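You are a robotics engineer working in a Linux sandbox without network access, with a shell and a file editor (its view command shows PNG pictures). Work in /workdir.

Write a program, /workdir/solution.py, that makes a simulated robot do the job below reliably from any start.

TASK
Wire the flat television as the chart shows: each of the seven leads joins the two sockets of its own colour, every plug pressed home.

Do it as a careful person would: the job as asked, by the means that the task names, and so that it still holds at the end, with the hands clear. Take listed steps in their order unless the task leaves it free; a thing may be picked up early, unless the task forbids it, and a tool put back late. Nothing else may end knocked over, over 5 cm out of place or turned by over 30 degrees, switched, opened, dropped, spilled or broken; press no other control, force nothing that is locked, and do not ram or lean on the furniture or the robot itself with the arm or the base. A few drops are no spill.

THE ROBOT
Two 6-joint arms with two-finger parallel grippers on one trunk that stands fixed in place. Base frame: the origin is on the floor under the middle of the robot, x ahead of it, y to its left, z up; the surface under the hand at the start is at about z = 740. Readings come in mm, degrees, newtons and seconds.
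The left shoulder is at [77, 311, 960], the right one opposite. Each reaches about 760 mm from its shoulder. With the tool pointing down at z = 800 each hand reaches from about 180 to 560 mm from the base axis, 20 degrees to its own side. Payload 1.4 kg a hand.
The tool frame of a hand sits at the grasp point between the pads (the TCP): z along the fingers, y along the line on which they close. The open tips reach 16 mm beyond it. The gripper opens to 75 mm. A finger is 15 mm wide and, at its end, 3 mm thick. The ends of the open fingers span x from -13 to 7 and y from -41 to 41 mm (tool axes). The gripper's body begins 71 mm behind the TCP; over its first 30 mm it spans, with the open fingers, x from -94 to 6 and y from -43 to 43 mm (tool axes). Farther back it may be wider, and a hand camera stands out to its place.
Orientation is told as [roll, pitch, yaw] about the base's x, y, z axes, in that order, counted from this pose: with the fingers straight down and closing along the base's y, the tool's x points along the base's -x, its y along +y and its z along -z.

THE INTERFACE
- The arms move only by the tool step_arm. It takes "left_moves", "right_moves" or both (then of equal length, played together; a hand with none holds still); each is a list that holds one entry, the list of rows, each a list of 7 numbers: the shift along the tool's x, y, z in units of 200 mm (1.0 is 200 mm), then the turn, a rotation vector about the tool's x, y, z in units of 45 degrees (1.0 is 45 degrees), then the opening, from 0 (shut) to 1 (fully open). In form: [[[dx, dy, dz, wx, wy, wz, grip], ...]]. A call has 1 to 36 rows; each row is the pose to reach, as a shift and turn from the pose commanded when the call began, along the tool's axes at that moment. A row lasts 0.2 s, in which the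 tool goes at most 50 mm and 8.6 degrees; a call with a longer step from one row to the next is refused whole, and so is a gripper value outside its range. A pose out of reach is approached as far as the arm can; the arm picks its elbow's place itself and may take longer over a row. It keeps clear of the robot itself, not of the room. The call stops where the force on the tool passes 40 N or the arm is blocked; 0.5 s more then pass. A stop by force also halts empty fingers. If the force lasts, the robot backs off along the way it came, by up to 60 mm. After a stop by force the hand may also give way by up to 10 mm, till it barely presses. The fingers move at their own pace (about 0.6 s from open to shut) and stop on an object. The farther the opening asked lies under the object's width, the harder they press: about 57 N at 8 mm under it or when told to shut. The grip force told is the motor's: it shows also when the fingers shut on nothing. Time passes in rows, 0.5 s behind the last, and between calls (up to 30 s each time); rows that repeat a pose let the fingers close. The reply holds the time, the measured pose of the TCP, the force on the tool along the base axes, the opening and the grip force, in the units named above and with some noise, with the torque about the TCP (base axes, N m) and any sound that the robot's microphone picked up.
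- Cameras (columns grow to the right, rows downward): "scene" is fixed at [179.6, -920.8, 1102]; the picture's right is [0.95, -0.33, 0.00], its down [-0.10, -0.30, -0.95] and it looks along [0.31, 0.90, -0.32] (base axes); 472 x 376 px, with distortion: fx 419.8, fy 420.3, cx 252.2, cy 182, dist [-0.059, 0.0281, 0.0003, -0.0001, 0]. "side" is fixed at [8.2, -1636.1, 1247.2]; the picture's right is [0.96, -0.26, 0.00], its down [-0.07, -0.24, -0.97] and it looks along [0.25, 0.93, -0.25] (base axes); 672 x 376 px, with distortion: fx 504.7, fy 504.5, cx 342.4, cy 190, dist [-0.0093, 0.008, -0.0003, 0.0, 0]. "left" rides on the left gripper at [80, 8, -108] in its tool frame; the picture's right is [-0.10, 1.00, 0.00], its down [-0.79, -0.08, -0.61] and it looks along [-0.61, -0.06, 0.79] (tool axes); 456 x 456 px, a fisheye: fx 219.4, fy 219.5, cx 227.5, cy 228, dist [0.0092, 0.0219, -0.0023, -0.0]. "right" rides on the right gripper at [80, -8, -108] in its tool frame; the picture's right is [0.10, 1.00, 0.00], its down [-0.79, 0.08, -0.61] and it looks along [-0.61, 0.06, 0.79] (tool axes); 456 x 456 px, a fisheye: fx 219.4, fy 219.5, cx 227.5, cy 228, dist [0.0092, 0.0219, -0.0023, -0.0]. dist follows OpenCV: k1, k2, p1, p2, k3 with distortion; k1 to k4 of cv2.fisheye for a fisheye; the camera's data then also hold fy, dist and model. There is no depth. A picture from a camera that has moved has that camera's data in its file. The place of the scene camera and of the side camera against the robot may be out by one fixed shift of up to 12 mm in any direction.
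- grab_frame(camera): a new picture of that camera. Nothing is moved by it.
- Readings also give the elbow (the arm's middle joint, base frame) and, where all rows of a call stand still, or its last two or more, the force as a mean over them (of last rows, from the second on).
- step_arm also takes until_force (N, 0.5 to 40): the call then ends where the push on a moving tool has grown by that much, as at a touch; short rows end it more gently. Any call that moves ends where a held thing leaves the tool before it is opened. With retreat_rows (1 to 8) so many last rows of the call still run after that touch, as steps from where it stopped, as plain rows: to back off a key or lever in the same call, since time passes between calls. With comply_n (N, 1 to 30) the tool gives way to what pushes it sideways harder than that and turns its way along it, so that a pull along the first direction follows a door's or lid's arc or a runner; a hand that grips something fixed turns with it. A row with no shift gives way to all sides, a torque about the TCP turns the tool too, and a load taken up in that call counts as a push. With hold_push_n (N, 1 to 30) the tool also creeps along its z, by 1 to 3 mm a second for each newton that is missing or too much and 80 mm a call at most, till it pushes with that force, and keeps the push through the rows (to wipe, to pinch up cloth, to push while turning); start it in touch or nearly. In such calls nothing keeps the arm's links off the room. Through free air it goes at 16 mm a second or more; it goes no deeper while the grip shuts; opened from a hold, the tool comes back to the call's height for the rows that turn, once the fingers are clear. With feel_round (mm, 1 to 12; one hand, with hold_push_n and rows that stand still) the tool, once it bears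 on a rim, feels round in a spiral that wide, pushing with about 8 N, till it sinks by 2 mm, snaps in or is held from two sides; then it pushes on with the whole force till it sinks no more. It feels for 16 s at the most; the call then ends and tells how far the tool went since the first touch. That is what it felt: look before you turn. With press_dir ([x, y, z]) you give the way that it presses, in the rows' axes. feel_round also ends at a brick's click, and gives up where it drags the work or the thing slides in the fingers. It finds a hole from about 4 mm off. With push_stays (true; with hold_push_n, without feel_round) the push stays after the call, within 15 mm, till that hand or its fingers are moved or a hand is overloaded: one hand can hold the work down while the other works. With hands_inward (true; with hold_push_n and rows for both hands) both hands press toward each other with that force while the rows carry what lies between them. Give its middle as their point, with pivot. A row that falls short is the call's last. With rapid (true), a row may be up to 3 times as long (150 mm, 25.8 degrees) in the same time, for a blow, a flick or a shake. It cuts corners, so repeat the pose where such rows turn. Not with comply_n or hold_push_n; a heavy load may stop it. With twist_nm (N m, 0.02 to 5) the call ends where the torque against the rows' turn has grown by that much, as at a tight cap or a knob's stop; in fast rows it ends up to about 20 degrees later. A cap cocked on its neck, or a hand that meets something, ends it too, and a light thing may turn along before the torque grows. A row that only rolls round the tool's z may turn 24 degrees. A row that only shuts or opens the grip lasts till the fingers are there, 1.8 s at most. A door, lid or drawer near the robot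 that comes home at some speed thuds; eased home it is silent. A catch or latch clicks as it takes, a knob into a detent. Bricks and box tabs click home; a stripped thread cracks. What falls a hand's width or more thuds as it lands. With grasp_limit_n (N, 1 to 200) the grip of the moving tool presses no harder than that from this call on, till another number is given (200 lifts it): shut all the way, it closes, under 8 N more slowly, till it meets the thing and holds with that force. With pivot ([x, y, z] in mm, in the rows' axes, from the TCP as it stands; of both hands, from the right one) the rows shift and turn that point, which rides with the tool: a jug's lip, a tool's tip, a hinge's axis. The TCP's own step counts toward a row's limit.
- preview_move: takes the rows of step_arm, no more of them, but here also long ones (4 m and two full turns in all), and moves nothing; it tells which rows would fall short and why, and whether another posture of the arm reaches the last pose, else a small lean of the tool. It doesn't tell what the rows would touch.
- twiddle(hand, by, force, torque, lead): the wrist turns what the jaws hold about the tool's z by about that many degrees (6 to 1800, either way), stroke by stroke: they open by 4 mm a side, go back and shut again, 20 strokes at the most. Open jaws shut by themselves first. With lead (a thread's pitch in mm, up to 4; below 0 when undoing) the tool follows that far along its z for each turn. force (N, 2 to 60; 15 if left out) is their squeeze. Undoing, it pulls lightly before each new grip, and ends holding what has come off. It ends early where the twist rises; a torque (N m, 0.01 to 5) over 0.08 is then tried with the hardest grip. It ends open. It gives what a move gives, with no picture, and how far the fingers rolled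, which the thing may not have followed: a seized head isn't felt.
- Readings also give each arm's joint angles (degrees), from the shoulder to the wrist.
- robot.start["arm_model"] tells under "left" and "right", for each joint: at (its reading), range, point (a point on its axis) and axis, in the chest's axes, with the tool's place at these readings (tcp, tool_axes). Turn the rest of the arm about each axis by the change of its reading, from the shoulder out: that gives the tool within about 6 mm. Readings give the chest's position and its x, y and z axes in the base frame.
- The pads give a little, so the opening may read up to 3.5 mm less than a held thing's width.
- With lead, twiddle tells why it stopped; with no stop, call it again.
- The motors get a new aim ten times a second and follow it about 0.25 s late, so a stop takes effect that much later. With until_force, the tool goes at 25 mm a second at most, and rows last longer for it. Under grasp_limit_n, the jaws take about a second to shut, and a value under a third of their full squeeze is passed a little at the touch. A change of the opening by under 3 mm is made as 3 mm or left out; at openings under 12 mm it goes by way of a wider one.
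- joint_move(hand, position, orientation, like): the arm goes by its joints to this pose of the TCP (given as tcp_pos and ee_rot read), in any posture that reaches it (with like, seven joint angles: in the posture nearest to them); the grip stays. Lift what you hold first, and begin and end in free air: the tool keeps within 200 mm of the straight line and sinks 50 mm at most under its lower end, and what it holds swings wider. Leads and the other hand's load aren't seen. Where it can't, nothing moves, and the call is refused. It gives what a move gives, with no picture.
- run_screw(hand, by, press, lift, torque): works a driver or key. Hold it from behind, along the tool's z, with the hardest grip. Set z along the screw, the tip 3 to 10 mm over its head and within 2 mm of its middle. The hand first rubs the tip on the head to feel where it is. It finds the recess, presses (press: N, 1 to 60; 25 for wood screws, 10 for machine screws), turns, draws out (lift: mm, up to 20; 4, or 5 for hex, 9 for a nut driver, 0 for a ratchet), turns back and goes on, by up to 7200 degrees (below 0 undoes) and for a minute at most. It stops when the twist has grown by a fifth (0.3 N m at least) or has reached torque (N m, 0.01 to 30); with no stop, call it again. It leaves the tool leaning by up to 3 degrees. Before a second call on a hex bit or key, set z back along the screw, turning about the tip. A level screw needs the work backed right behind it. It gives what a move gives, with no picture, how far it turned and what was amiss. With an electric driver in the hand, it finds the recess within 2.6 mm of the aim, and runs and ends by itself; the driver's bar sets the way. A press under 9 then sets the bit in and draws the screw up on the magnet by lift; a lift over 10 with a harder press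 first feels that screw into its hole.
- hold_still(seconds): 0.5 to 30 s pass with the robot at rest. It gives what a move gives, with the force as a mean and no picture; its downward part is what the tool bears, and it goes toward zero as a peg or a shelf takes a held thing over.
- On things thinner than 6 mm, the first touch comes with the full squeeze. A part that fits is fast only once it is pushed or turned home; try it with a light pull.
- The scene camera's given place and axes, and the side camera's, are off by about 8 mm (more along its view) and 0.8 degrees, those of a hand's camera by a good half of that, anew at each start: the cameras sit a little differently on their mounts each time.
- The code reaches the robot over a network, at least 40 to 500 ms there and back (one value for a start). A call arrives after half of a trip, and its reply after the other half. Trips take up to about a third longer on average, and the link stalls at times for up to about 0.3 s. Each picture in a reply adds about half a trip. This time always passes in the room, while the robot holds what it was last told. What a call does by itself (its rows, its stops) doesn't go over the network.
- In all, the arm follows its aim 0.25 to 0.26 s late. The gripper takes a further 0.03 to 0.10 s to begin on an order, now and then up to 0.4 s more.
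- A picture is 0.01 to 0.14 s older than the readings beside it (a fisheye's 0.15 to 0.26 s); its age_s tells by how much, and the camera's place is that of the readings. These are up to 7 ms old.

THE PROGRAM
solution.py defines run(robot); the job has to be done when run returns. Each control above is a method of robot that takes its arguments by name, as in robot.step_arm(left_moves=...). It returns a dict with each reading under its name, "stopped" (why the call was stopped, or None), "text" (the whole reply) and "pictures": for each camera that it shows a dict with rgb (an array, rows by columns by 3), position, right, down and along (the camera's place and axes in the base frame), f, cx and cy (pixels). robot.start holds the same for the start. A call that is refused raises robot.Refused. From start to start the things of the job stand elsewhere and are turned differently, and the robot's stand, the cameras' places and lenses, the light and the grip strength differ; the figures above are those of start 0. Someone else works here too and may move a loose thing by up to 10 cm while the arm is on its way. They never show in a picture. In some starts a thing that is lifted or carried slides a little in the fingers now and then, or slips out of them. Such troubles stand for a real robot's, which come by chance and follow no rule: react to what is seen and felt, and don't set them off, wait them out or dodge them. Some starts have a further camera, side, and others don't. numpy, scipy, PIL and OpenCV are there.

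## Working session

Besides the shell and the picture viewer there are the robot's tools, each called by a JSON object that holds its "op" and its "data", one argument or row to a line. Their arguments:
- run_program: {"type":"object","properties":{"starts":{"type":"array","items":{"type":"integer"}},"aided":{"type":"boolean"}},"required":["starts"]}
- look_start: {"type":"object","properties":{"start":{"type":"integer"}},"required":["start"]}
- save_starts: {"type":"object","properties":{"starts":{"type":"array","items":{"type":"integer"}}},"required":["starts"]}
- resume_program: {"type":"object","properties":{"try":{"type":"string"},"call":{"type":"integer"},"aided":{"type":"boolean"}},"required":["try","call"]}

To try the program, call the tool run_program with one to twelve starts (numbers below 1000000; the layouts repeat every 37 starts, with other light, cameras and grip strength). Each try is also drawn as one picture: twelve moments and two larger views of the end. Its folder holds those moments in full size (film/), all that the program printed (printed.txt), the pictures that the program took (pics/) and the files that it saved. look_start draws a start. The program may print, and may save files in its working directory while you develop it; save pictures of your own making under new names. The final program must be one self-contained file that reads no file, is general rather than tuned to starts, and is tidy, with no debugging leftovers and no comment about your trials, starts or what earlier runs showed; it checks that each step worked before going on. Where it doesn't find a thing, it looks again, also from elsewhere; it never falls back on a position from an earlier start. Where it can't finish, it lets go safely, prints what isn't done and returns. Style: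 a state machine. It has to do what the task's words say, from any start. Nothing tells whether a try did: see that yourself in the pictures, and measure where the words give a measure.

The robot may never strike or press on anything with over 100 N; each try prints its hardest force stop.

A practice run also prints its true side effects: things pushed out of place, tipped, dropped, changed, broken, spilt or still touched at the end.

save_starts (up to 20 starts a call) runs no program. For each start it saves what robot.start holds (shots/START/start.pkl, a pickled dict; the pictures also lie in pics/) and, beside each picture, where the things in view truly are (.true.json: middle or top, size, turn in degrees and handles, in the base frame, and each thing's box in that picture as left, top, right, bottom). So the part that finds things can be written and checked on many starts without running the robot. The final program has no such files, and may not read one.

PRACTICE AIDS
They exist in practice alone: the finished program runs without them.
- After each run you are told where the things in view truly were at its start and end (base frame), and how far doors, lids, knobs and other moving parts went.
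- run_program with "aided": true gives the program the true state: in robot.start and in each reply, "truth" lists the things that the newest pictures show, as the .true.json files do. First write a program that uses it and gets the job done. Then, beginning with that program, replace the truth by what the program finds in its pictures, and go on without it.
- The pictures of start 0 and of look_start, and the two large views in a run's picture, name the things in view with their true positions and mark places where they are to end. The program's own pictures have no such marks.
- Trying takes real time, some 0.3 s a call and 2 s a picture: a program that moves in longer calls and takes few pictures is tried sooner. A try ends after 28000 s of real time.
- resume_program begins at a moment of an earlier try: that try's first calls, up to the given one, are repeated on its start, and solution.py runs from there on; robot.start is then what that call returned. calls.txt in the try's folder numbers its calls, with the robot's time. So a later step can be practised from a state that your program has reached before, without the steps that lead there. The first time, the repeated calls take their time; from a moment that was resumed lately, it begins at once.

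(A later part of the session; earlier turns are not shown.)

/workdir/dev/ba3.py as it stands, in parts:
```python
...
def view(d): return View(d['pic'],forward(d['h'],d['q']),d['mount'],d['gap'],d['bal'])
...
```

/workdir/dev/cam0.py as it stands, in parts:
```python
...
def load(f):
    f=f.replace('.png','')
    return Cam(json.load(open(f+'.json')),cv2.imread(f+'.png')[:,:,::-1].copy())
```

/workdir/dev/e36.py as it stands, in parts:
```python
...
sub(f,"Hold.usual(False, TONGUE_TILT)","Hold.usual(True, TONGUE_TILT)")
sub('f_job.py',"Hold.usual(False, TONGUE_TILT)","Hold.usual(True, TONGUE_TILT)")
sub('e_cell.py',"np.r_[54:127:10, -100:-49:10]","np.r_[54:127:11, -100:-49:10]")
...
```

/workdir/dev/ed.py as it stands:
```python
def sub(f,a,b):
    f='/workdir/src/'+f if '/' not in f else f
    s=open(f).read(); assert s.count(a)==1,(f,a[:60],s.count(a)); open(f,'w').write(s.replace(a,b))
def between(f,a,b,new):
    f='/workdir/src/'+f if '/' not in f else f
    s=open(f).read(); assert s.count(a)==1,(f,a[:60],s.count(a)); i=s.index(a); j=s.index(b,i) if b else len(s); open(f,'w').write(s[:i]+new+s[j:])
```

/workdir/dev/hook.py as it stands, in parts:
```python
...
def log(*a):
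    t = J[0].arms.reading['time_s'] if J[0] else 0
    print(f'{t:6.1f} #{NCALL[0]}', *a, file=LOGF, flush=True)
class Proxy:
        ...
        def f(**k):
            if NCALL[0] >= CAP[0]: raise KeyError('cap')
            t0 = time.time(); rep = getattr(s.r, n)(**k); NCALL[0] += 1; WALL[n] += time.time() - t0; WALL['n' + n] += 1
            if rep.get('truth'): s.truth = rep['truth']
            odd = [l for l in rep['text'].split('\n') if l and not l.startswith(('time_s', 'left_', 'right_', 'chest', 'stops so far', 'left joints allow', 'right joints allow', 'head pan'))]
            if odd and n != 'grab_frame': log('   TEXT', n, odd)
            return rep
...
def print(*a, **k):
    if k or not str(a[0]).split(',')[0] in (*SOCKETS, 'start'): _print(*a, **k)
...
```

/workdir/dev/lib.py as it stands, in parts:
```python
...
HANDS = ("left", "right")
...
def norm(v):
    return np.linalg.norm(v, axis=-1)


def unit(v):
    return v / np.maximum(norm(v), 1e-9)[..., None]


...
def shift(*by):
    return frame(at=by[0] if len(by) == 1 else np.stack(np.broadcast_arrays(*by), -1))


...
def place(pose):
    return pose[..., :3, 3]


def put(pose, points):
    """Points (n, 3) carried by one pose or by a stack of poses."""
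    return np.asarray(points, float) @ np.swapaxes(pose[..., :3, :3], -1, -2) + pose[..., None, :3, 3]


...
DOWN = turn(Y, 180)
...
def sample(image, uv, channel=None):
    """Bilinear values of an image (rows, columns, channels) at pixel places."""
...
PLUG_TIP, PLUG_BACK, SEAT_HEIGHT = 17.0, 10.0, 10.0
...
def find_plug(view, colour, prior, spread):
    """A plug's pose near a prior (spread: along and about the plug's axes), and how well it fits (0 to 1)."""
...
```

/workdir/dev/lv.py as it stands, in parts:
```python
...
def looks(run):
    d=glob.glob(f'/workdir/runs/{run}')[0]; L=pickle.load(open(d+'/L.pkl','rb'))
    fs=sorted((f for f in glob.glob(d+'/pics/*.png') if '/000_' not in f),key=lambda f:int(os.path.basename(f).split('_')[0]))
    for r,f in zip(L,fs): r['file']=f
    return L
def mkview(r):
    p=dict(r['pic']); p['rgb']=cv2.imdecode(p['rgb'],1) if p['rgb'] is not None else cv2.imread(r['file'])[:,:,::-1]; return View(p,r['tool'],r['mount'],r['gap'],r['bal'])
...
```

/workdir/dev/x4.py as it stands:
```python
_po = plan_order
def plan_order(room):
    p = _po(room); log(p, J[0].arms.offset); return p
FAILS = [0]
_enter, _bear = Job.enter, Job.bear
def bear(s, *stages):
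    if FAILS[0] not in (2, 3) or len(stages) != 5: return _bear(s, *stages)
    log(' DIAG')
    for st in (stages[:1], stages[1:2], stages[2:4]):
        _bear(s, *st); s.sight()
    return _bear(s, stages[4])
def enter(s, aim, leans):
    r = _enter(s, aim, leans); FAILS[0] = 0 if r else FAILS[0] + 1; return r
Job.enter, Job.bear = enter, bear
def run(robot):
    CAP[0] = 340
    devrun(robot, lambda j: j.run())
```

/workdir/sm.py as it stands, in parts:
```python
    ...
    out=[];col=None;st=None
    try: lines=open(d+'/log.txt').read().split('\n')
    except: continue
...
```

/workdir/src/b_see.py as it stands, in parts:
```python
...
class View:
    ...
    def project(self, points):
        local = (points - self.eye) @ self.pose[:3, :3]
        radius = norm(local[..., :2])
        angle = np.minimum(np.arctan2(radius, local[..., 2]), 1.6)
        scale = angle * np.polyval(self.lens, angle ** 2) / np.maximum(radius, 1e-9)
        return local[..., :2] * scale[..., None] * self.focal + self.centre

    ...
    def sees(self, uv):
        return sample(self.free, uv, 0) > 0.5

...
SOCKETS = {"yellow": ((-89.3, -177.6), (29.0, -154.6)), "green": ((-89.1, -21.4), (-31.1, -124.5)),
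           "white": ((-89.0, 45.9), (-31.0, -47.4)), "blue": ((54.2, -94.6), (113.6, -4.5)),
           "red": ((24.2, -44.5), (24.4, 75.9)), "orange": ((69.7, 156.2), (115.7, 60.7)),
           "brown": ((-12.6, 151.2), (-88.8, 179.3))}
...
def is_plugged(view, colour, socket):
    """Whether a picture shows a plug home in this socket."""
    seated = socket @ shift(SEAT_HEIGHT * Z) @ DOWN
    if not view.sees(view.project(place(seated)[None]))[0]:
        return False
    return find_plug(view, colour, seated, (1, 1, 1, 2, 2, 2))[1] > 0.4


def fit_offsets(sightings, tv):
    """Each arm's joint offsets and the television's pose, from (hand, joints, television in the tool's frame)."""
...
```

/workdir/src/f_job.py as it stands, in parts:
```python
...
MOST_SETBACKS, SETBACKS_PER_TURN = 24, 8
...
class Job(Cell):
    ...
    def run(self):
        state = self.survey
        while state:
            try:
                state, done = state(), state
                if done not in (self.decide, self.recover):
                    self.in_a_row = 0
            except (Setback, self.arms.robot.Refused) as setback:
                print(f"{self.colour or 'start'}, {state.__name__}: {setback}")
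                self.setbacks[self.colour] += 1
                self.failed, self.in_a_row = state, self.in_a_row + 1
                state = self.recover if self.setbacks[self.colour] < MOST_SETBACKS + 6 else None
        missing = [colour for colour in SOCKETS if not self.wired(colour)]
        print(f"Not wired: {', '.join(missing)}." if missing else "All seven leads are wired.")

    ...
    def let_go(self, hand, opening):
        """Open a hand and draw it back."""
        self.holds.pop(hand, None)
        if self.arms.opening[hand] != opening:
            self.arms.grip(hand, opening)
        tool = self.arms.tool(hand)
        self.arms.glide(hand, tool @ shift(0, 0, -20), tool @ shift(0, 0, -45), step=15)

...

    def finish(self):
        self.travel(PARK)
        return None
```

View /workdir/v/a.png

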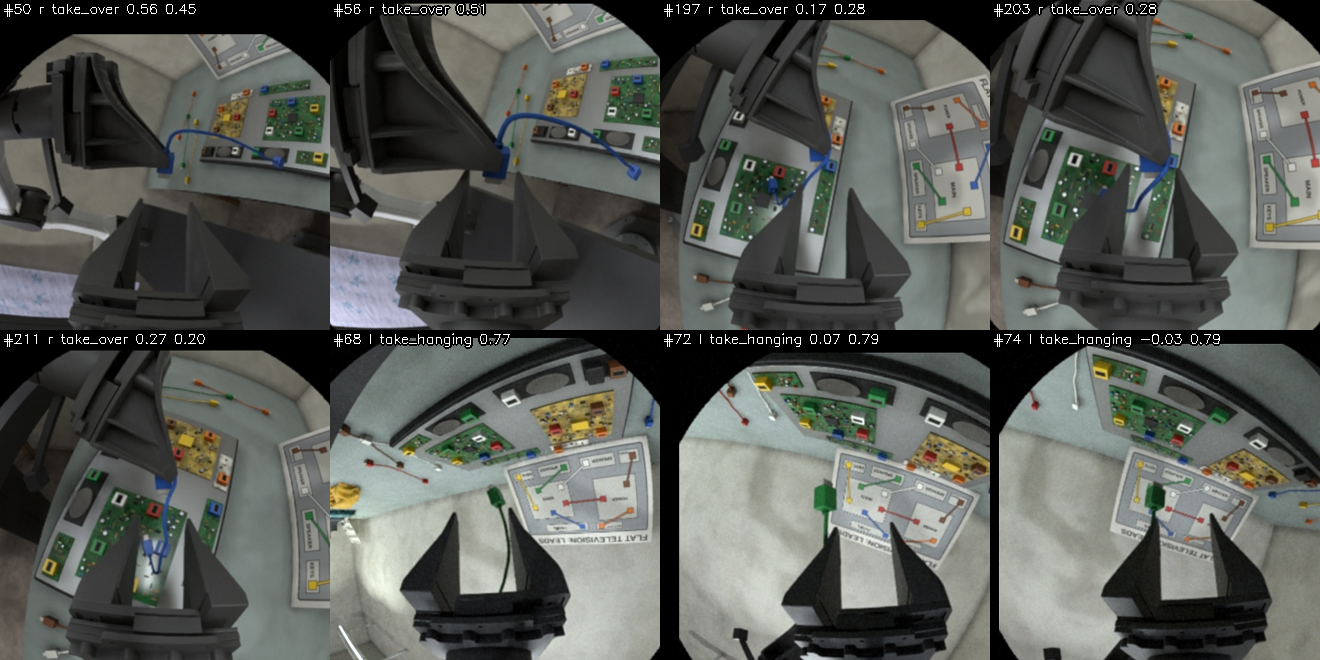

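```bash
cd /workdir && grep -n "^def \|^class \|    def " src/b_see.py && sed -n '/^def is_plugged/,/^def [a-z_]*(/p' src/b_see.py && sed -n '/^class View/,/^def /p' src/b_see.py && cat dev/lv.py | head -50
```

```text
15:def sample(image, uv, channel=None):
27:def ramp(x, low, high):
31:def colour_cues(rgb):
43:class View:
46:    def __init__(self, picture, tool, mount, gap, balance):
54:    def project(self, points):
61:    def ray(self, uv):
70:    def cues(self):
74:    def grain(self):
83:    def free(self):
92:    def sees(self, uv):
95:    def find_edges(self, uv, normal, cue, reach):
112:    def fit(self, outline, pose, prior, spread, reaches=(5, 3, 2, 2, 1.5)):
140:    def rate(self, probes, poses, edge_weight=1.0):
159:    def search(self, probes, prior, spread, about=None, count=2500, edge_weight=1.0):
174:def finger_outline(gap, side, root=False):
179:def along_line(corners, step):
189:def calibrate_mount(view, nominal):
205:class Boxes:
208:    def __init__(self, boxes, step):
228:    def hidden(self, points, eye):
236:    def outline(self, view, pose, masked=True):
255:    def probes(self, view, pose, depth, most=160, masked=False):
284:def tv_guess(x, y, yaw):
288:def find_tv(view, guess, slack):
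295:def track_tv(view, prior, slack, tilt):
313:def roll_between(a, b):
318:def plug_faces(eye):
329:class PlugPatch:
332:    def __init__(self, view, colour, pose):
347:    def blur(self, flat, width=1.05):
351:    def draw(self, poses):
363:    def improve(self, pose, prior, spread):
410:def spaced(spread, step, most=np.inf):
415:class PlugScan:
419:    def __init__(self, view, colour):
427:    def rate(self, pose, slides=np.zeros((1, 2), int)):
438:    def search(self, prior, spread):
454:def find_plug(view, colour, prior, spread):
480:def axis_plane(view, plug):
485:def is_plugged(view, colour, socket):
493:def fit_offsets(sightings, tv):
495:    def residuals(x):
510:def level(angle):
516:def colour_at(view, colour, points):
521:def plug_likeness(view, colour, points):
534:def cable_likeness(view, colour, points, across):
548:def flat_ground(points):
552:def trace_cable(view, colour, plug, whole, ground):
576:def find_lead(view, colour, allowed, ground=flat_ground, whole=True, decoys=()):
602:def lying_plug(path):
607:def clutter(view, colour, points):
def is_plugged(view, colour, socket):
    """Whether a picture shows a plug home in this socket."""
    seated = socket @ shift(SEAT_HEIGHT * Z) @ DOWN
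    if not view.sees(view.project(place(seated)[None]))[0]:
        return False
    return find_plug(view, colour, seated, (1, 1, 1, 2, 2, 2))[1] > 0.4


def fit_offsets(sightings, tv):
class View:
    """A hand camera's picture, with the tool's pose and the camera's place on the tool."""

    def __init__(self, picture, tool, mount, gap, balance):
        self.rgb = cv2.GaussianBlur(picture["rgb"].astype(np.float32) / balance.astype(np.float32), (0, 0), 0.6)
        self.focal = np.array([picture["f"], picture["fy"]])
        self.centre = np.array([picture["cx"], picture["cy"]])
        self.lens = np.r_[np.asarray(picture["dist"])[::-1], 1]
        self.tool, self.gap, self.pose = tool, gap, tool @ mount
        self.eye = place(self.pose)

    def project(self, points):
        local = (points - self.eye) @ self.pose[:3, :3]
        radius = norm(local[..., :2])
        angle = np.minimum(np.arctan2(radius, local[..., 2]), 1.6)
        scale = angle * np.polyval(self.lens, angle ** 2) / np.maximum(radius, 1e-9)
        return local[..., :2] * scale[..., None] * self.focal + self.centre

    def ray(self, uv):
        flat = (np.asarray(uv, float) - self.centre) / self.focal
        angle = norm(flat)
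        for _ in range(6):
            angle = norm(flat) / np.polyval(self.lens, angle ** 2)
        local = np.concatenate([unit(flat) * np.sin(angle)[..., None], np.cos(angle)[..., None]], -1)
        return local @ self.pose[:3, :3].T

    @cached_property
    def cues(self):
        return colour_cues(self.rgb)

    @cached_property
    def grain(self):
        """For each of the GRAINS, how well edges run that way at each pixel (-1 to 1), however faint they are."""
        image = np.log(self.rgb + 0.15)
        slope = cv2.Sobel(image, cv2.CV_32F, 0, 1, scale=1 / 8) - 1j * cv2.Sobel(image, cv2.CV_32F, 1, 0, scale=1 / 8)
        doubled = np.square(slope).sum(-1) / (np.square(np.abs(slope)).sum(-1) + 0.012 ** 2)
        maps = (doubled[..., None] * np.exp(-2j * np.pi * np.arange(GRAINS) / GRAINS)).real.astype(np.float32)
        return cv2.GaussianBlur(maps, (0, 0), 0.9)

    @cached_property
    def free(self):
        """The pixels that the hand itself does not cover."""
        mask = np.zeros(self.rgb.shape[:2], np.uint8)
        cv2.circle(mask, tuple(int(c) for c in self.centre), min(mask.shape) // 2 - 5, 1, -1)
        body = [(7, y, -56) for y in range(-64, 65, 8)] + [(7, 64, -150), (7, -64, -150)]
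        for outline in (*(finger_outline(self.gap, side, root=True) for side in (1, -1)), np.array(body, float)):
            cv2.fillPoly(mask, [np.round(self.project(put(self.tool, outline)) * 16).astype(np.int32)], 0, shift=4)
        return mask.astype(np.float32)[..., None]

    def sees(self, uv):
        return sample(self.free, uv, 0) > 0.5

    def find_edges(self, uv, normal, cue, reach):
        """Along each normal, the offset to the likeliest edge and the trust in it."""
        steps = np.arange(-reach - 1, reach + 1.01, 0.5)
        line = uv[:, None] + steps[:, None] * normal[:, None]
        along = normal[:, None, ::-1] * [0.7, -0.7]
        profile = (sample(self.rgb, line + along) + sample(self.rgb, line - along)) / 2
        slope = norm(profile[:, 2:] - profile[:, :-2])
        left, mid, right = slope[:, :-2], slope[:, 1:-1], slope[:, 2:]
        offset = steps[2:-2] + 0.25 * np.clip((right - left) / np.maximum(2 * mid - left - right, 1e-6), -1, 1)
        contrast = mid / (norm(profile[:, 2:-2]) + 0.4)
        trust = ((mid >= left) & (mid > right)) * contrast ** 2 / (contrast ** 2 + 0.04 ** 2)
        inner, outer = (sample(self.cues, line[:, 2:-2] + d * normal[:, None], cue[:, None]) for d in (-1.6, 1.6))
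        trust *= np.where(cue[:, None] == CUES.index("none"), 0.5, np.clip(0.25 + 1.5 * (inner - outer), 0.02, 1))
        best = np.argmax(trust * np.sqrt(contrast) * np.exp(-(offset / reach) ** 2), 1)
        rows = np.arange(len(uv))
        return offset[rows, best], trust[rows, best]

    def fit(self, outline, pose, prior, spread, reaches=(5, 3, 2, 2, 1.5)):
        """Move a model till its edges lie on the picture's; returns its pose and the share of edges found.

        outline(view, pose) gives edge points, tangents and outward directions in the model's frame, and
        their cues.  spread tells how far the pose may lie from the prior, along and about the model's axes.
        """
        stiffness = 1 / np.square(spread)
        found = 0.0
        for reach in reaches:
            points, tangent, outward, cue = outline(self, pose)
            if len(points) < 8:
                return pose, 0.0
            uv = self.project(put(pose, points))
            grad = np.stack([self.project(put(pose, points + 0.1 * axis)) - uv for axis in np.eye(3)], -1) / 0.1
            normal = unit((grad @ tangent[..., None])[..., 0])[:, ::-1] * [1, -1]
            normal *= np.sign(np.einsum("ni,nij,nj->n", normal, grad, outward) + 1e-9)[:, None]
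            push = np.einsum("ni,nij->nj", normal, grad)
            slope = np.hstack([push, np.radians(np.cross(points, push))])
            offset, trust = self.find_edges(uv, normal, cue, reach)
            away, step = untwist(inv(prior) @ pose), np.zeros(6)
            for _ in range(4):
                weight = 1.5 * trust / (1 + ((offset - slope @ step) / (0.3 * reach)) ** 2) ** 2
                step = np.linalg.solve(slope.T * weight @ slope + np.diag(stiffness),
                                       slope.T * weight @ offset - stiffness * away)
            pose = pose @ twist(step)
            found = float(np.mean((np.abs(offset - slope @ step) < 0.8) & (trust > 0.12)))
        return pose, found

    def rate(self, probes, poses, edge_weight=1.0):
        """How well a model fits at each pose: its colour inside, none outside, and contrast at its edges."""
        inner, outer, cue, filling, filling_cue = probes
        uv = self.project(put(poses, np.vstack([inner, outer, filling])))
        limit = np.array(self.rgb.shape[1::-1]) - 1
        u, v = np.moveaxis(np.clip(uv + 0.5, 0, limit).astype(int), -1, 0)
        free = self.free[v, u, 0]
        colour = self.cues[v, u, np.r_[cue, cue, filling_cue]] * free
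        n = len(inner)
        both = free[:, :n] * free[:, n:2 * n] if len(filling) else 1
        score = ((colour[:, :n] - colour[:, n:2 * n]) * both).mean(1)
        if len(filling):
            score += 0.5 * colour[:, 2 * n:].mean(1)
        if edge_weight:
            a, b = self.rgb[v[:, :n], u[:, :n]], self.rgb[v[:, n:2 * n], u[:, n:2 * n]]
            contrast = norm(a - b) / (norm(a + b) / 2 + 0.4)
            score += edge_weight * (both * contrast / (contrast + 0.1)).mean(1)
        return score

    def search(self, probes, prior, spread, about=None, count=2500, edge_weight=1.0):
        """The best-rated pose round the prior; spread is along and about the axes of the frame 'about'."""
        about = prior if about is None else about
        x = RANDOM.normal(size=(count, 6))
        for width in (0.35, 0.22, 0.14, 0.08, 0.04, 0.0):
            x = np.clip(x, -3.2, 3.2)
            poses = about @ twist(x * spread) @ inv(about) @ prior
            score = self.rate(probes, poses, edge_weight) - 0.004 * np.square(x).sum(1)
            order = np.argsort(-score)
            elite = x[order[:max(4, int(120 * width))]]
            x = np.vstack([elite, elite[RANDOM.integers(len(elite), size=count // 3)]
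                           + RANDOM.normal(size=(count // 3, 6)) * width * RANDOM.uniform(0.3, 1.2, (count // 3, 1))])
        return poses[order[0]], float(score[order[0]])


def finger_outline(gap, side, root=False):
from u import *
def looks(run):
    d=glob.glob(f'/workdir/runs/{run}')[0]; L=pickle.load(open(d+'/L.pkl','rb'))
    fs=sorted((f for f in glob.glob(d+'/pics/*.png') if '/000_' not in f),key=lambda f:int(os.path.basename(f).split('_')[0]))
    for r,f in zip(L,fs): r['file']=f
    return L
def mkview(r):
    p=dict(r['pic']); p['rgb']=cv2.imdecode(p['rgb'],1) if p['rgb'] is not None else cv2.imread(r['file'])[:,:,::-1]; return View(p,r['tool'],r['mount'],r['gap'],r['bal'])
def show(r,rad=45,sc=4,gain=150,draw=True):
    v=mkview(r); pts=[]; c=None; t=f"#{r['n']} {r['h'][0]} {r['state']}"
    for f in r['fits']:
        if f[0]=='plug':
            _,col,prior,spread,pose,fo=f; P=PLUGS[col].outline(v,pose)[0]; pts.append((v.project(put(pose,P)),(0,0,255) if not pts else (255,0,255))); c=v.project(put(pose,[(0,0,3)]))[0]; t+=f' {fo:.2f}'
        if f[0]=='tv':
            P=TV_SHARP.outline(v,f[1])[0]; pts.append((v.project(put(f[1],P)),(255,255,0)))
        if f[0]=='lead' and f[2] is not None and f[3]>.4: pts.append((v.project(f[2]),(0,0,255)))
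    if c is None or rad>200: c=(228,228); sc=rad*sc/228; rad=228
    return label(crop(v,c,rad,sc,pts if draw else [],gain),t)
if __name__=='__main__':
    ims=[]; rad=float(os.environ.get('R',45)); sc=float(os.environ.get('S',340))/2/rad
    for a in sys.argv[1:]:
        run,ns=a.split(':'); L=looks(run.replace('_','_start'))
        for n in ns.split(','):
            lo,hi=(n.split('-')*2)[:2]
            ims+=[show(r,rad,sc,draw=not os.environ.get('RAW')) for r in L if int(lo)<=r['n']<=int(hi)]
    sheet(ims,int(os.environ.get('N',4)))
```

```bash
cd /workdir && sed -n 1,42p src/b_see.py && sed -n '/^def colour_at/,/^def cable_likeness/p' src/b_see.py && cd dev && python - <<'E'
from lv import *
L=looks('028_start3'); r=L[-1]; print({k:(type(v).__name__) for k,v in r.items()}); print([ (r['n'],r['state']) for r in L if r['state']=='inspect'])
E
grep -n "seated" hook.py | cut -c1-220
```

```text
# ---------------------------------------------------------------- pictures

HUES = {"red": 2, "orange": 23, "brown": 23, "yellow": 47, "green": 135, "blue": 221}
HUE_WIDTH = {"red": 7, "orange": 7, "brown": 8, "yellow": 8, "green": 24, "blue": 14}
CUES = (*HUES, "white", "dark", "none")
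GRAINS = 12
TABLE_TINT = np.array([0.93, 1.0, 0.975])

# The outline of a finger as its camera sees it: x, distance from the pad's face, z.
FINGER = np.array([(-40.6, 1.85, -23.7), (-20.6, 0.4, -1.7), (-6.6, 0.2, 14.3), (5.9, -0.1, 14.3), (5.9, 2.7, 14.3),
                   (5.9, 5.2, 1.3), (5.9, 6.5, -7.7), (5.9, 11.3, -21.7), (5.9, 17.9, -36.7), (6, 27, -58)])
RANDOM = np.random.default_rng(0)


def sample(image, uv, channel=None):
    """Bilinear values of an image (rows, columns, channels) at pixel places."""
    u = np.clip(uv[..., 0], 0, image.shape[1] - 1.001)
    v = np.clip(uv[..., 1], 0, image.shape[0] - 1.001)
    i, j = v.astype(int), u.astype(int)
    a, b = v - i, u - j
    if channel is None:
        a, b, channel = a[..., None], b[..., None], slice(None)
    return ((image[i, j, channel] * (1 - b) + image[i, j + 1, channel] * b) * (1 - a)
            + (image[i + 1, j, channel] * (1 - b) + image[i + 1, j + 1, channel] * b) * a)


def ramp(x, low, high):
    return np.clip((x - low) / (high - low), 0, 1)


def colour_cues(rgb):
    """For each cue, how well each pixel of a white-balanced image has that colour (0 to 1)."""
    hue, saturation, value = cv2.split(cv2.cvtColor(rgb.astype(np.float32), cv2.COLOR_RGB2HSV))
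    strength = saturation * value / (value + 0.08)
    maps = []
    for name, centre in HUES.items():
        off = ((hue - centre + 180) % 360 - 180) / (HUE_WIDTH[name] + 1.0 / (strength + 0.05))
        maps.append(np.exp(-0.5 * off ** 2) * ramp(strength, *((0.12, 0.32) if name == "brown" else (0.14, 0.45))))
    maps += [ramp(strength, 0.3, 0.12) * ramp(value, 0.3, 1.5), ramp(value, 0.8, 0.2), np.zeros_like(value)]
    return np.dstack(maps)


def colour_at(view, colour, points):
    uv = view.project(points)
    return sample(view.cues, uv, CUES.index(colour)) * view.sees(uv)


def plug_likeness(view, colour, points):
    """How much a plug of this colour seems to lie at each point."""
    ring = level(np.arange(0, 360, 30.0))
    core, edge, around = (points[..., None, :] + radius * ring for radius in (4, 11, 24))
    likeness = np.sort(colour_at(view, colour, core), -1)[..., 2:].mean(-1)
    likeness -= np.sort(colour_at(view, colour, around), -1)[..., 9]
    if colour in ("orange", "brown"):
        chroma = np.ptp(sample(view.rgb, view.project(np.concatenate([core, edge], -2))), axis=-1).max(-1)
        chroma /= np.median(sample(view.rgb, view.project(around))[..., 1], -1) + 0.05
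        likeness *= ramp(chroma, *((0.5, 0.7) if colour == "orange" else (0.7, 0.5)))
    return ramp(likeness, 0, 0.2 if colour == "white" else 0.6)


def cable_likeness(view, colour, points, across):
{'n': 'int', 'h': 'str', 'pic': 'dict', 'tool': 'ndarray', 'mount': 'ndarray', 'gap': 'float', 'bal': 'ndarray', 'fits': 'list', 'truth': 'list', 'state': 'str', 'colour': 'str', 'tv': 'ndarray', 'file': 'str'}
[(190, 'inspect'), (191, 'inspect')]
68:    p = inv(b.mouth(s.seen_tv)) @ pl @ inv(inv(b.mouth(s.seen_tv)) @ frame(b.seated(s.seen_tv)[:3, :3]))
96:    print('seated', len(J[0].room.seated), 'cpu', round(time.process_time() - t)); log('WALL', {k: round(v) for k, v in WALL.items()})
```

```bash
cd /workdir && grep -n "SEAT_HEIGHT\b.*=\|PLUG_BACK.*=\|^PLUG\|^SOCKET_TOP" src/b_see.py | cut -c1-160; grep -h "RELEASE" runs/028_start3/log.txt | head -3; cat > dev/tp.py <<'E'
from lv import *
import re
rows=[]
for d in sorted(glob.glob('/workdir/runs/02[6-8]_start*')):
    run=os.path.basename(d); txt=open(d+'/log.txt').read()
    ev=[(int(m[1]),(m[2],int(m[3]))) for m in re.finditer(r"#(\d+) RELEASE.*?\('(\w+)', (\d)\)",txt)]
    pops=[int(m[1]) for m in re.finditer(r"#(\d+) .*pop",txt)]
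    try: L=looks(run)
    except Exception: continue
    last=-99
    for r in L:
        tv=[f for f in r['fits'] if f[0]=='tv']
        if not tv or r['state'] not in('seat','inspect') or (pops and r['n']>pops[0]) or (r['n']-last<25 and r['state']!='inspect'): continue
        last=r['n']; seated={k for n,k in ev if n<r['n']}; v=mkview(r); T=tv[-1][1]
        for c in SOCKETS:
            for i in (0,1):
                if c==r['colour'] and r['state']=='seat': continue
                S=T@shift(*SOCKETS[c][i],0); way=unit(v.eye-place(S)); dist=norm(v.eye-place(S))
                if way[2]<.5 or dist>330 or not v.sees(v.project(put(S,[(0,0,0),(0,0,16),(12,12,0),(-12,-12,0),(12,-12,0),(-12,12,0)]))).all(): continue
                rows.append((run,r['n'],c,i,(c,i) in seated,dist,way[2],r,S))
print(len(rows),sum(x[4] for x in rows))
pickle.dump([(a,b,c,i,s,dd,w,{k:r[k] for k in('pic','tool','mount','gap','bal','file')},S) for a,b,c,i,s,dd,w,r,S in rows],open('/tmp/plugged.pkl','wb'))
E
cd dev && python tp.py; grep -n "slot\|SLOT" ../src/b_see.py | head -5 | cut -c1-200; sed -n '/^TV_/p;/^def tv_guess/,/^def find_tv/p' ../src/b_see.py | cut -c1-200
```

```text
274:SOCKET_TOP = 779.5
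304:PLUG_TIP, PLUG_BACK, SEAT_HEIGHT = 17.0, 10.0, 10.0
305:PLUG_BOXES = (((0, 0, 13.5), (6.1, 12.1, 7.1)), ((0, 0, 0), (12.9, 16, 20)))
306:PLUG_RODS = ((2.85, -10, -14.4), (1.6, -14.4, -24))
307:PLUGS = {colour: Boxes([(*PLUG_BOXES[0], "none"), (*PLUG_BOXES[1], colour if colour in HUES else "none")], 1.8)
309:PLUG_SKETCH = Boxes([(*box, "dark") for box in (*PLUG_BOXES, ((0, 0, -18), (3, 3, 16)))], 3.5)
 199.2 #88 RELEASE green right ('right', ('green', 1), 90, False) {'right': (0, 52), 'left': (0, 51)}
 230.3 #103 RELEASE green left ('left', ('green', 0), -90, False) {'left': (0, 51)}
 373.1 #170 RELEASE white right ('right', ('white', 1), 90, False) {'left': (0, 52), 'right': (0, 52)}
269:# The television's frame lies in the plane of the sockets' tops; each slot is long along its y.
278:SLOTS = [((*xy, 0), (6.6, 12.6, 0), "dark") for pair in SOCKETS.values() for xy in pair]
281:TV_SHARP = Boxes(HOUSINGS + SLOTS, 3)
TV_COARSE, TV_FINE = Boxes(BOARDS, 8), Boxes(HOUSINGS, 4)
TV_WHOLE = Boxes(BOARDS + HOUSINGS, 6)
TV_SHARP = Boxes(HOUSINGS + SLOTS, 3)
def tv_guess(x, y, yaw):
    return shift(x, y, SOCKET_TOP) @ turn(Z, yaw)


def find_tv(view, guess, slack):Traceback (most recent call last):
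  File "/workdir/dev/tp.py", line 5, in <module>
    run=os.path.basename(d); txt=open(d+'/log.txt').read()
                                 ~~~~^^^^^^^^^^^^^^
FileNotFoundError: [Errno 2] No such file or directory: '/workdir/runs/027_start6/log.txt'
```

```bash
cd /workdir/dev && sed -i "s|    run=os.path.basename(d); txt=open(d+'/log.txt').read()|    if not os.path.exists(d+'/log.txt'): continue\n    run=os.path.basename(d); txt=open(d+'/log.txt').read()|" tp.py && python tp.py && cat > tp2.py <<'E'
from lv import *
D=pickle.load(open('/tmp/plugged.pkl','rb'))
def slotness(v,S):
    shifts=np.array([(x,y,0) for x in (-1.5,0,1.5) for y in (-1.5,0,1.5)])[:,None]
    slot,rim=(sample(v.rgb,v.project(put(S,shifts+p))).max(-1) for p in ([(0,y,0) for y in (-3,0,3)],[(x,y,0) for x in (-6.5,6.5) for y in (-4,0,4)]))
    return (slot.mean(-1)/np.minimum(rim[:,:3].mean(-1),rim[:,3:].mean(-1))).min()
out=[]
for a,n,c,i,s,dd,w,r,S in D:
    v=mkview(r); seated=S@shift(SEAT_HEIGHT*Z)@DOWN
    out.append((s,c,find_plug(v,c,seated,(1,1,1,2,2,2))[1] if (s or len(out)%3==0) else np.nan,slotness(v,S),dd,w,a,n,i))
pickle.dump(out,open('/tmp/pl2.pkl','wb'))
for c in SOCKETS:
    for s in (True,False):
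        x=np.array([(o[2],o[3]) for o in out if o[0]==s and o[1]==c])
        if len(x): print(c,s,len(x),'fit',np.nanpercentile(x[:,0],[0,10,50,90,100]).round(2),'slot',np.percentile(x[:,1],[0,5,50,95,100]).round(2))
E
time python tp2.py
```

```text
95 14
yellow False 21 fit [0.24 0.24 0.28 0.34 0.35] slot [0.09 0.11 0.17 0.26 0.27]
green True 10 fit [0.38 0.42 0.57 0.77 0.81] slot [0.89 0.9  0.95 1.16 1.26]
green False 9 fit [0.17 0.2  0.3  0.42 0.46] slot [0.06 0.07 0.22 0.32 0.35]
white False 13 fit [0.13 0.14 0.21 0.25 0.26] slot [0.04 0.04 0.16 0.25 0.26]
blue True 4 fit [0.72 0.73 0.76 0.8  0.81] slot [0.85 0.88 1.05 1.08 1.09]
blue False 21 fit [0.08 0.09 0.2  0.36 0.41] slot [0.15 0.18 0.21 0.4  0.42]
red False 12 fit [0.13 0.13 0.18 0.37 0.43] slot [0.09 0.09 0.21 0.34 0.39]
orange False 5 fit [0.25 0.25 0.27 0.29 0.3 ] slot [0.25 0.25 0.28 0.31 0.31]
real	0m7.152s
user	0m7.626s
sys	0m0.248s
```

```bash
cd /workdir/dev && python - <<'E'
from ed import *
between('b_see.py','def is_plugged(','def fit_offsets(','''def is_plugged(view, colour, socket):
    """Whether a picture shows a plug home in this socket, where it covers the dark slot."""
    seated = socket @ shift(SEAT_HEIGHT * Z) @ DOWN
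    lines = np.array([[(x, y, 0) for y in (-3.5, 0, 3.5)] for x in (0, -6.5, 6.5)])
    uv = view.project(put(socket, lines[:, None] + np.array([*product((-1.5, 0, 1.5), (-1.5, 0, 1.5), [0])])[:, None]))
    slot, *rims = sample(view.rgb, uv).max(-1).mean(-1)
    covered = view.sees(uv).all() and (slot > 0.62 * np.minimum(*rims)).all()
    return covered and find_plug(view, colour, seated, (1, 1, 1, 2, 2, 2))[1] > 0.3


''')
sub('f_job.py','''                state = self.recover if self.setbacks[self.colour] < MOST_SETBACKS + 6 else None
''','''                state = self.recover if self.setbacks[self.colour] < MOST_SETBACKS + 6 else self.give_up
''')
sub('f_job.py','''    def finish(self):
''','''    def give_up(self):
        """Even putting the lead down keeps failing: open the hands where they are, and stand clear."""
        for hand in HANDS:
            with suppress(Setback, self.arms.robot.Refused):
                self.let_go(hand, 26)
        with suppress(Setback, self.arms.robot.Refused):
            self.finish()
        return None

    def finish(self):
''')
E
cat > tp3.py <<'E'
from lv import *
D=pickle.load(open('/tmp/plugged.pkl','rb'))
print(Counter((s,bool(is_plugged(mkview(r),c,S))) for a,n,c,i,s,dd,w,r,S in D))
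E
cd .. && sed 's/CAP\[0\] = 340/CAP[0] = 1300/' dev/x4.py > dev/x5.py && ./build.sh dev/x5.py && cd dev && python tp3.py; head -5 u.py; cat ../sm.py | head -40
```

```text
Counter({(False, False): 81, (True, True): 14})
import sys,pickle,json,glob,os,time; sys.path.insert(0,'/workdir/dev')
from lib import *
np.set_printoptions(precision=2,suppress=True,linewidth=220)
def tool_of(r,h): return frame(Rotation.from_euler('xyz',r[h+'_ee_rot'],degrees=True).as_matrix(),r[h+'_tcp_pos'])@DOWN
def cam_of(p):
import sys,re,glob,collections
short={'FETCH':'F','TAKE_OVER':'TO','TAKE_HANGING':'TH','SEAT':'S','UNPLUG':'U','LAY_DOWN':'LAY','INSPECT':'I','FINISH':'END','SURVEY':'SV'}
why={'not well between':'pinch','no longer there':'gone','was not found':'nolead','lies out of reach':'far','not to be seen':'noplug','cannot meet':'meet','plug is out of reach':'reach','get round':'gives','sits badly':'bad','slipped out':'SLIP','made out':'tv','has shifted':'shift','does not go in':'noin','come out':'noout','left the tool':'DROP','blocked':'BLOCK','force':'FORCE','(out of reach':'OOR'}
tot=collections.Counter()
for d in sorted(glob.glob(f'runs/{sys.argv[1]}_start*'),key=lambda s:int(s.split('start')[1])):
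    out=[];col=None;st=None
    try: lines=open(d+'/log.txt').read().split('\n')
    except: continue
    for l in lines:
        w=l.split()
        if len(w)<3: continue
        if w[2] in short:
            if w[3]!=col: col=w[3]; out.append(f'[{col}]')
            st=short[w[2]]; out.append(st+w[1]); tot[st]+=1
        elif w[2]=='SETBACK':
            k=next((v for k,v in why.items() if k in l),l[20:60]); out[-1]+='!'+k; tot[st+'!'+k]+=1
        elif w[2]=='ENTER': out[-1]+='+' if w[-1]=='True' else '-'; tot['enter'+w[-1]]+=1
        elif w[2]=='PRESS': out[-1]+='P' if w[-1]=='True' else 'p'; tot['press'+w[-1]]+=1
        elif 'heard: pop' in l or 'heard: thud' in l: out[-1]+='(pop)' if 'pop' in l else '(thud)'
        elif w[2]=='WALL' and len(sys.argv)>2: out.append(l[12:])
        elif w[2]=='Traceback' and 'cap' not in ''.join(lines[-6:]): out.append('CRASH')
    print(d.split('start')[1]+':',' '.join(out))
print(dict(sorted(tot.items())))
```

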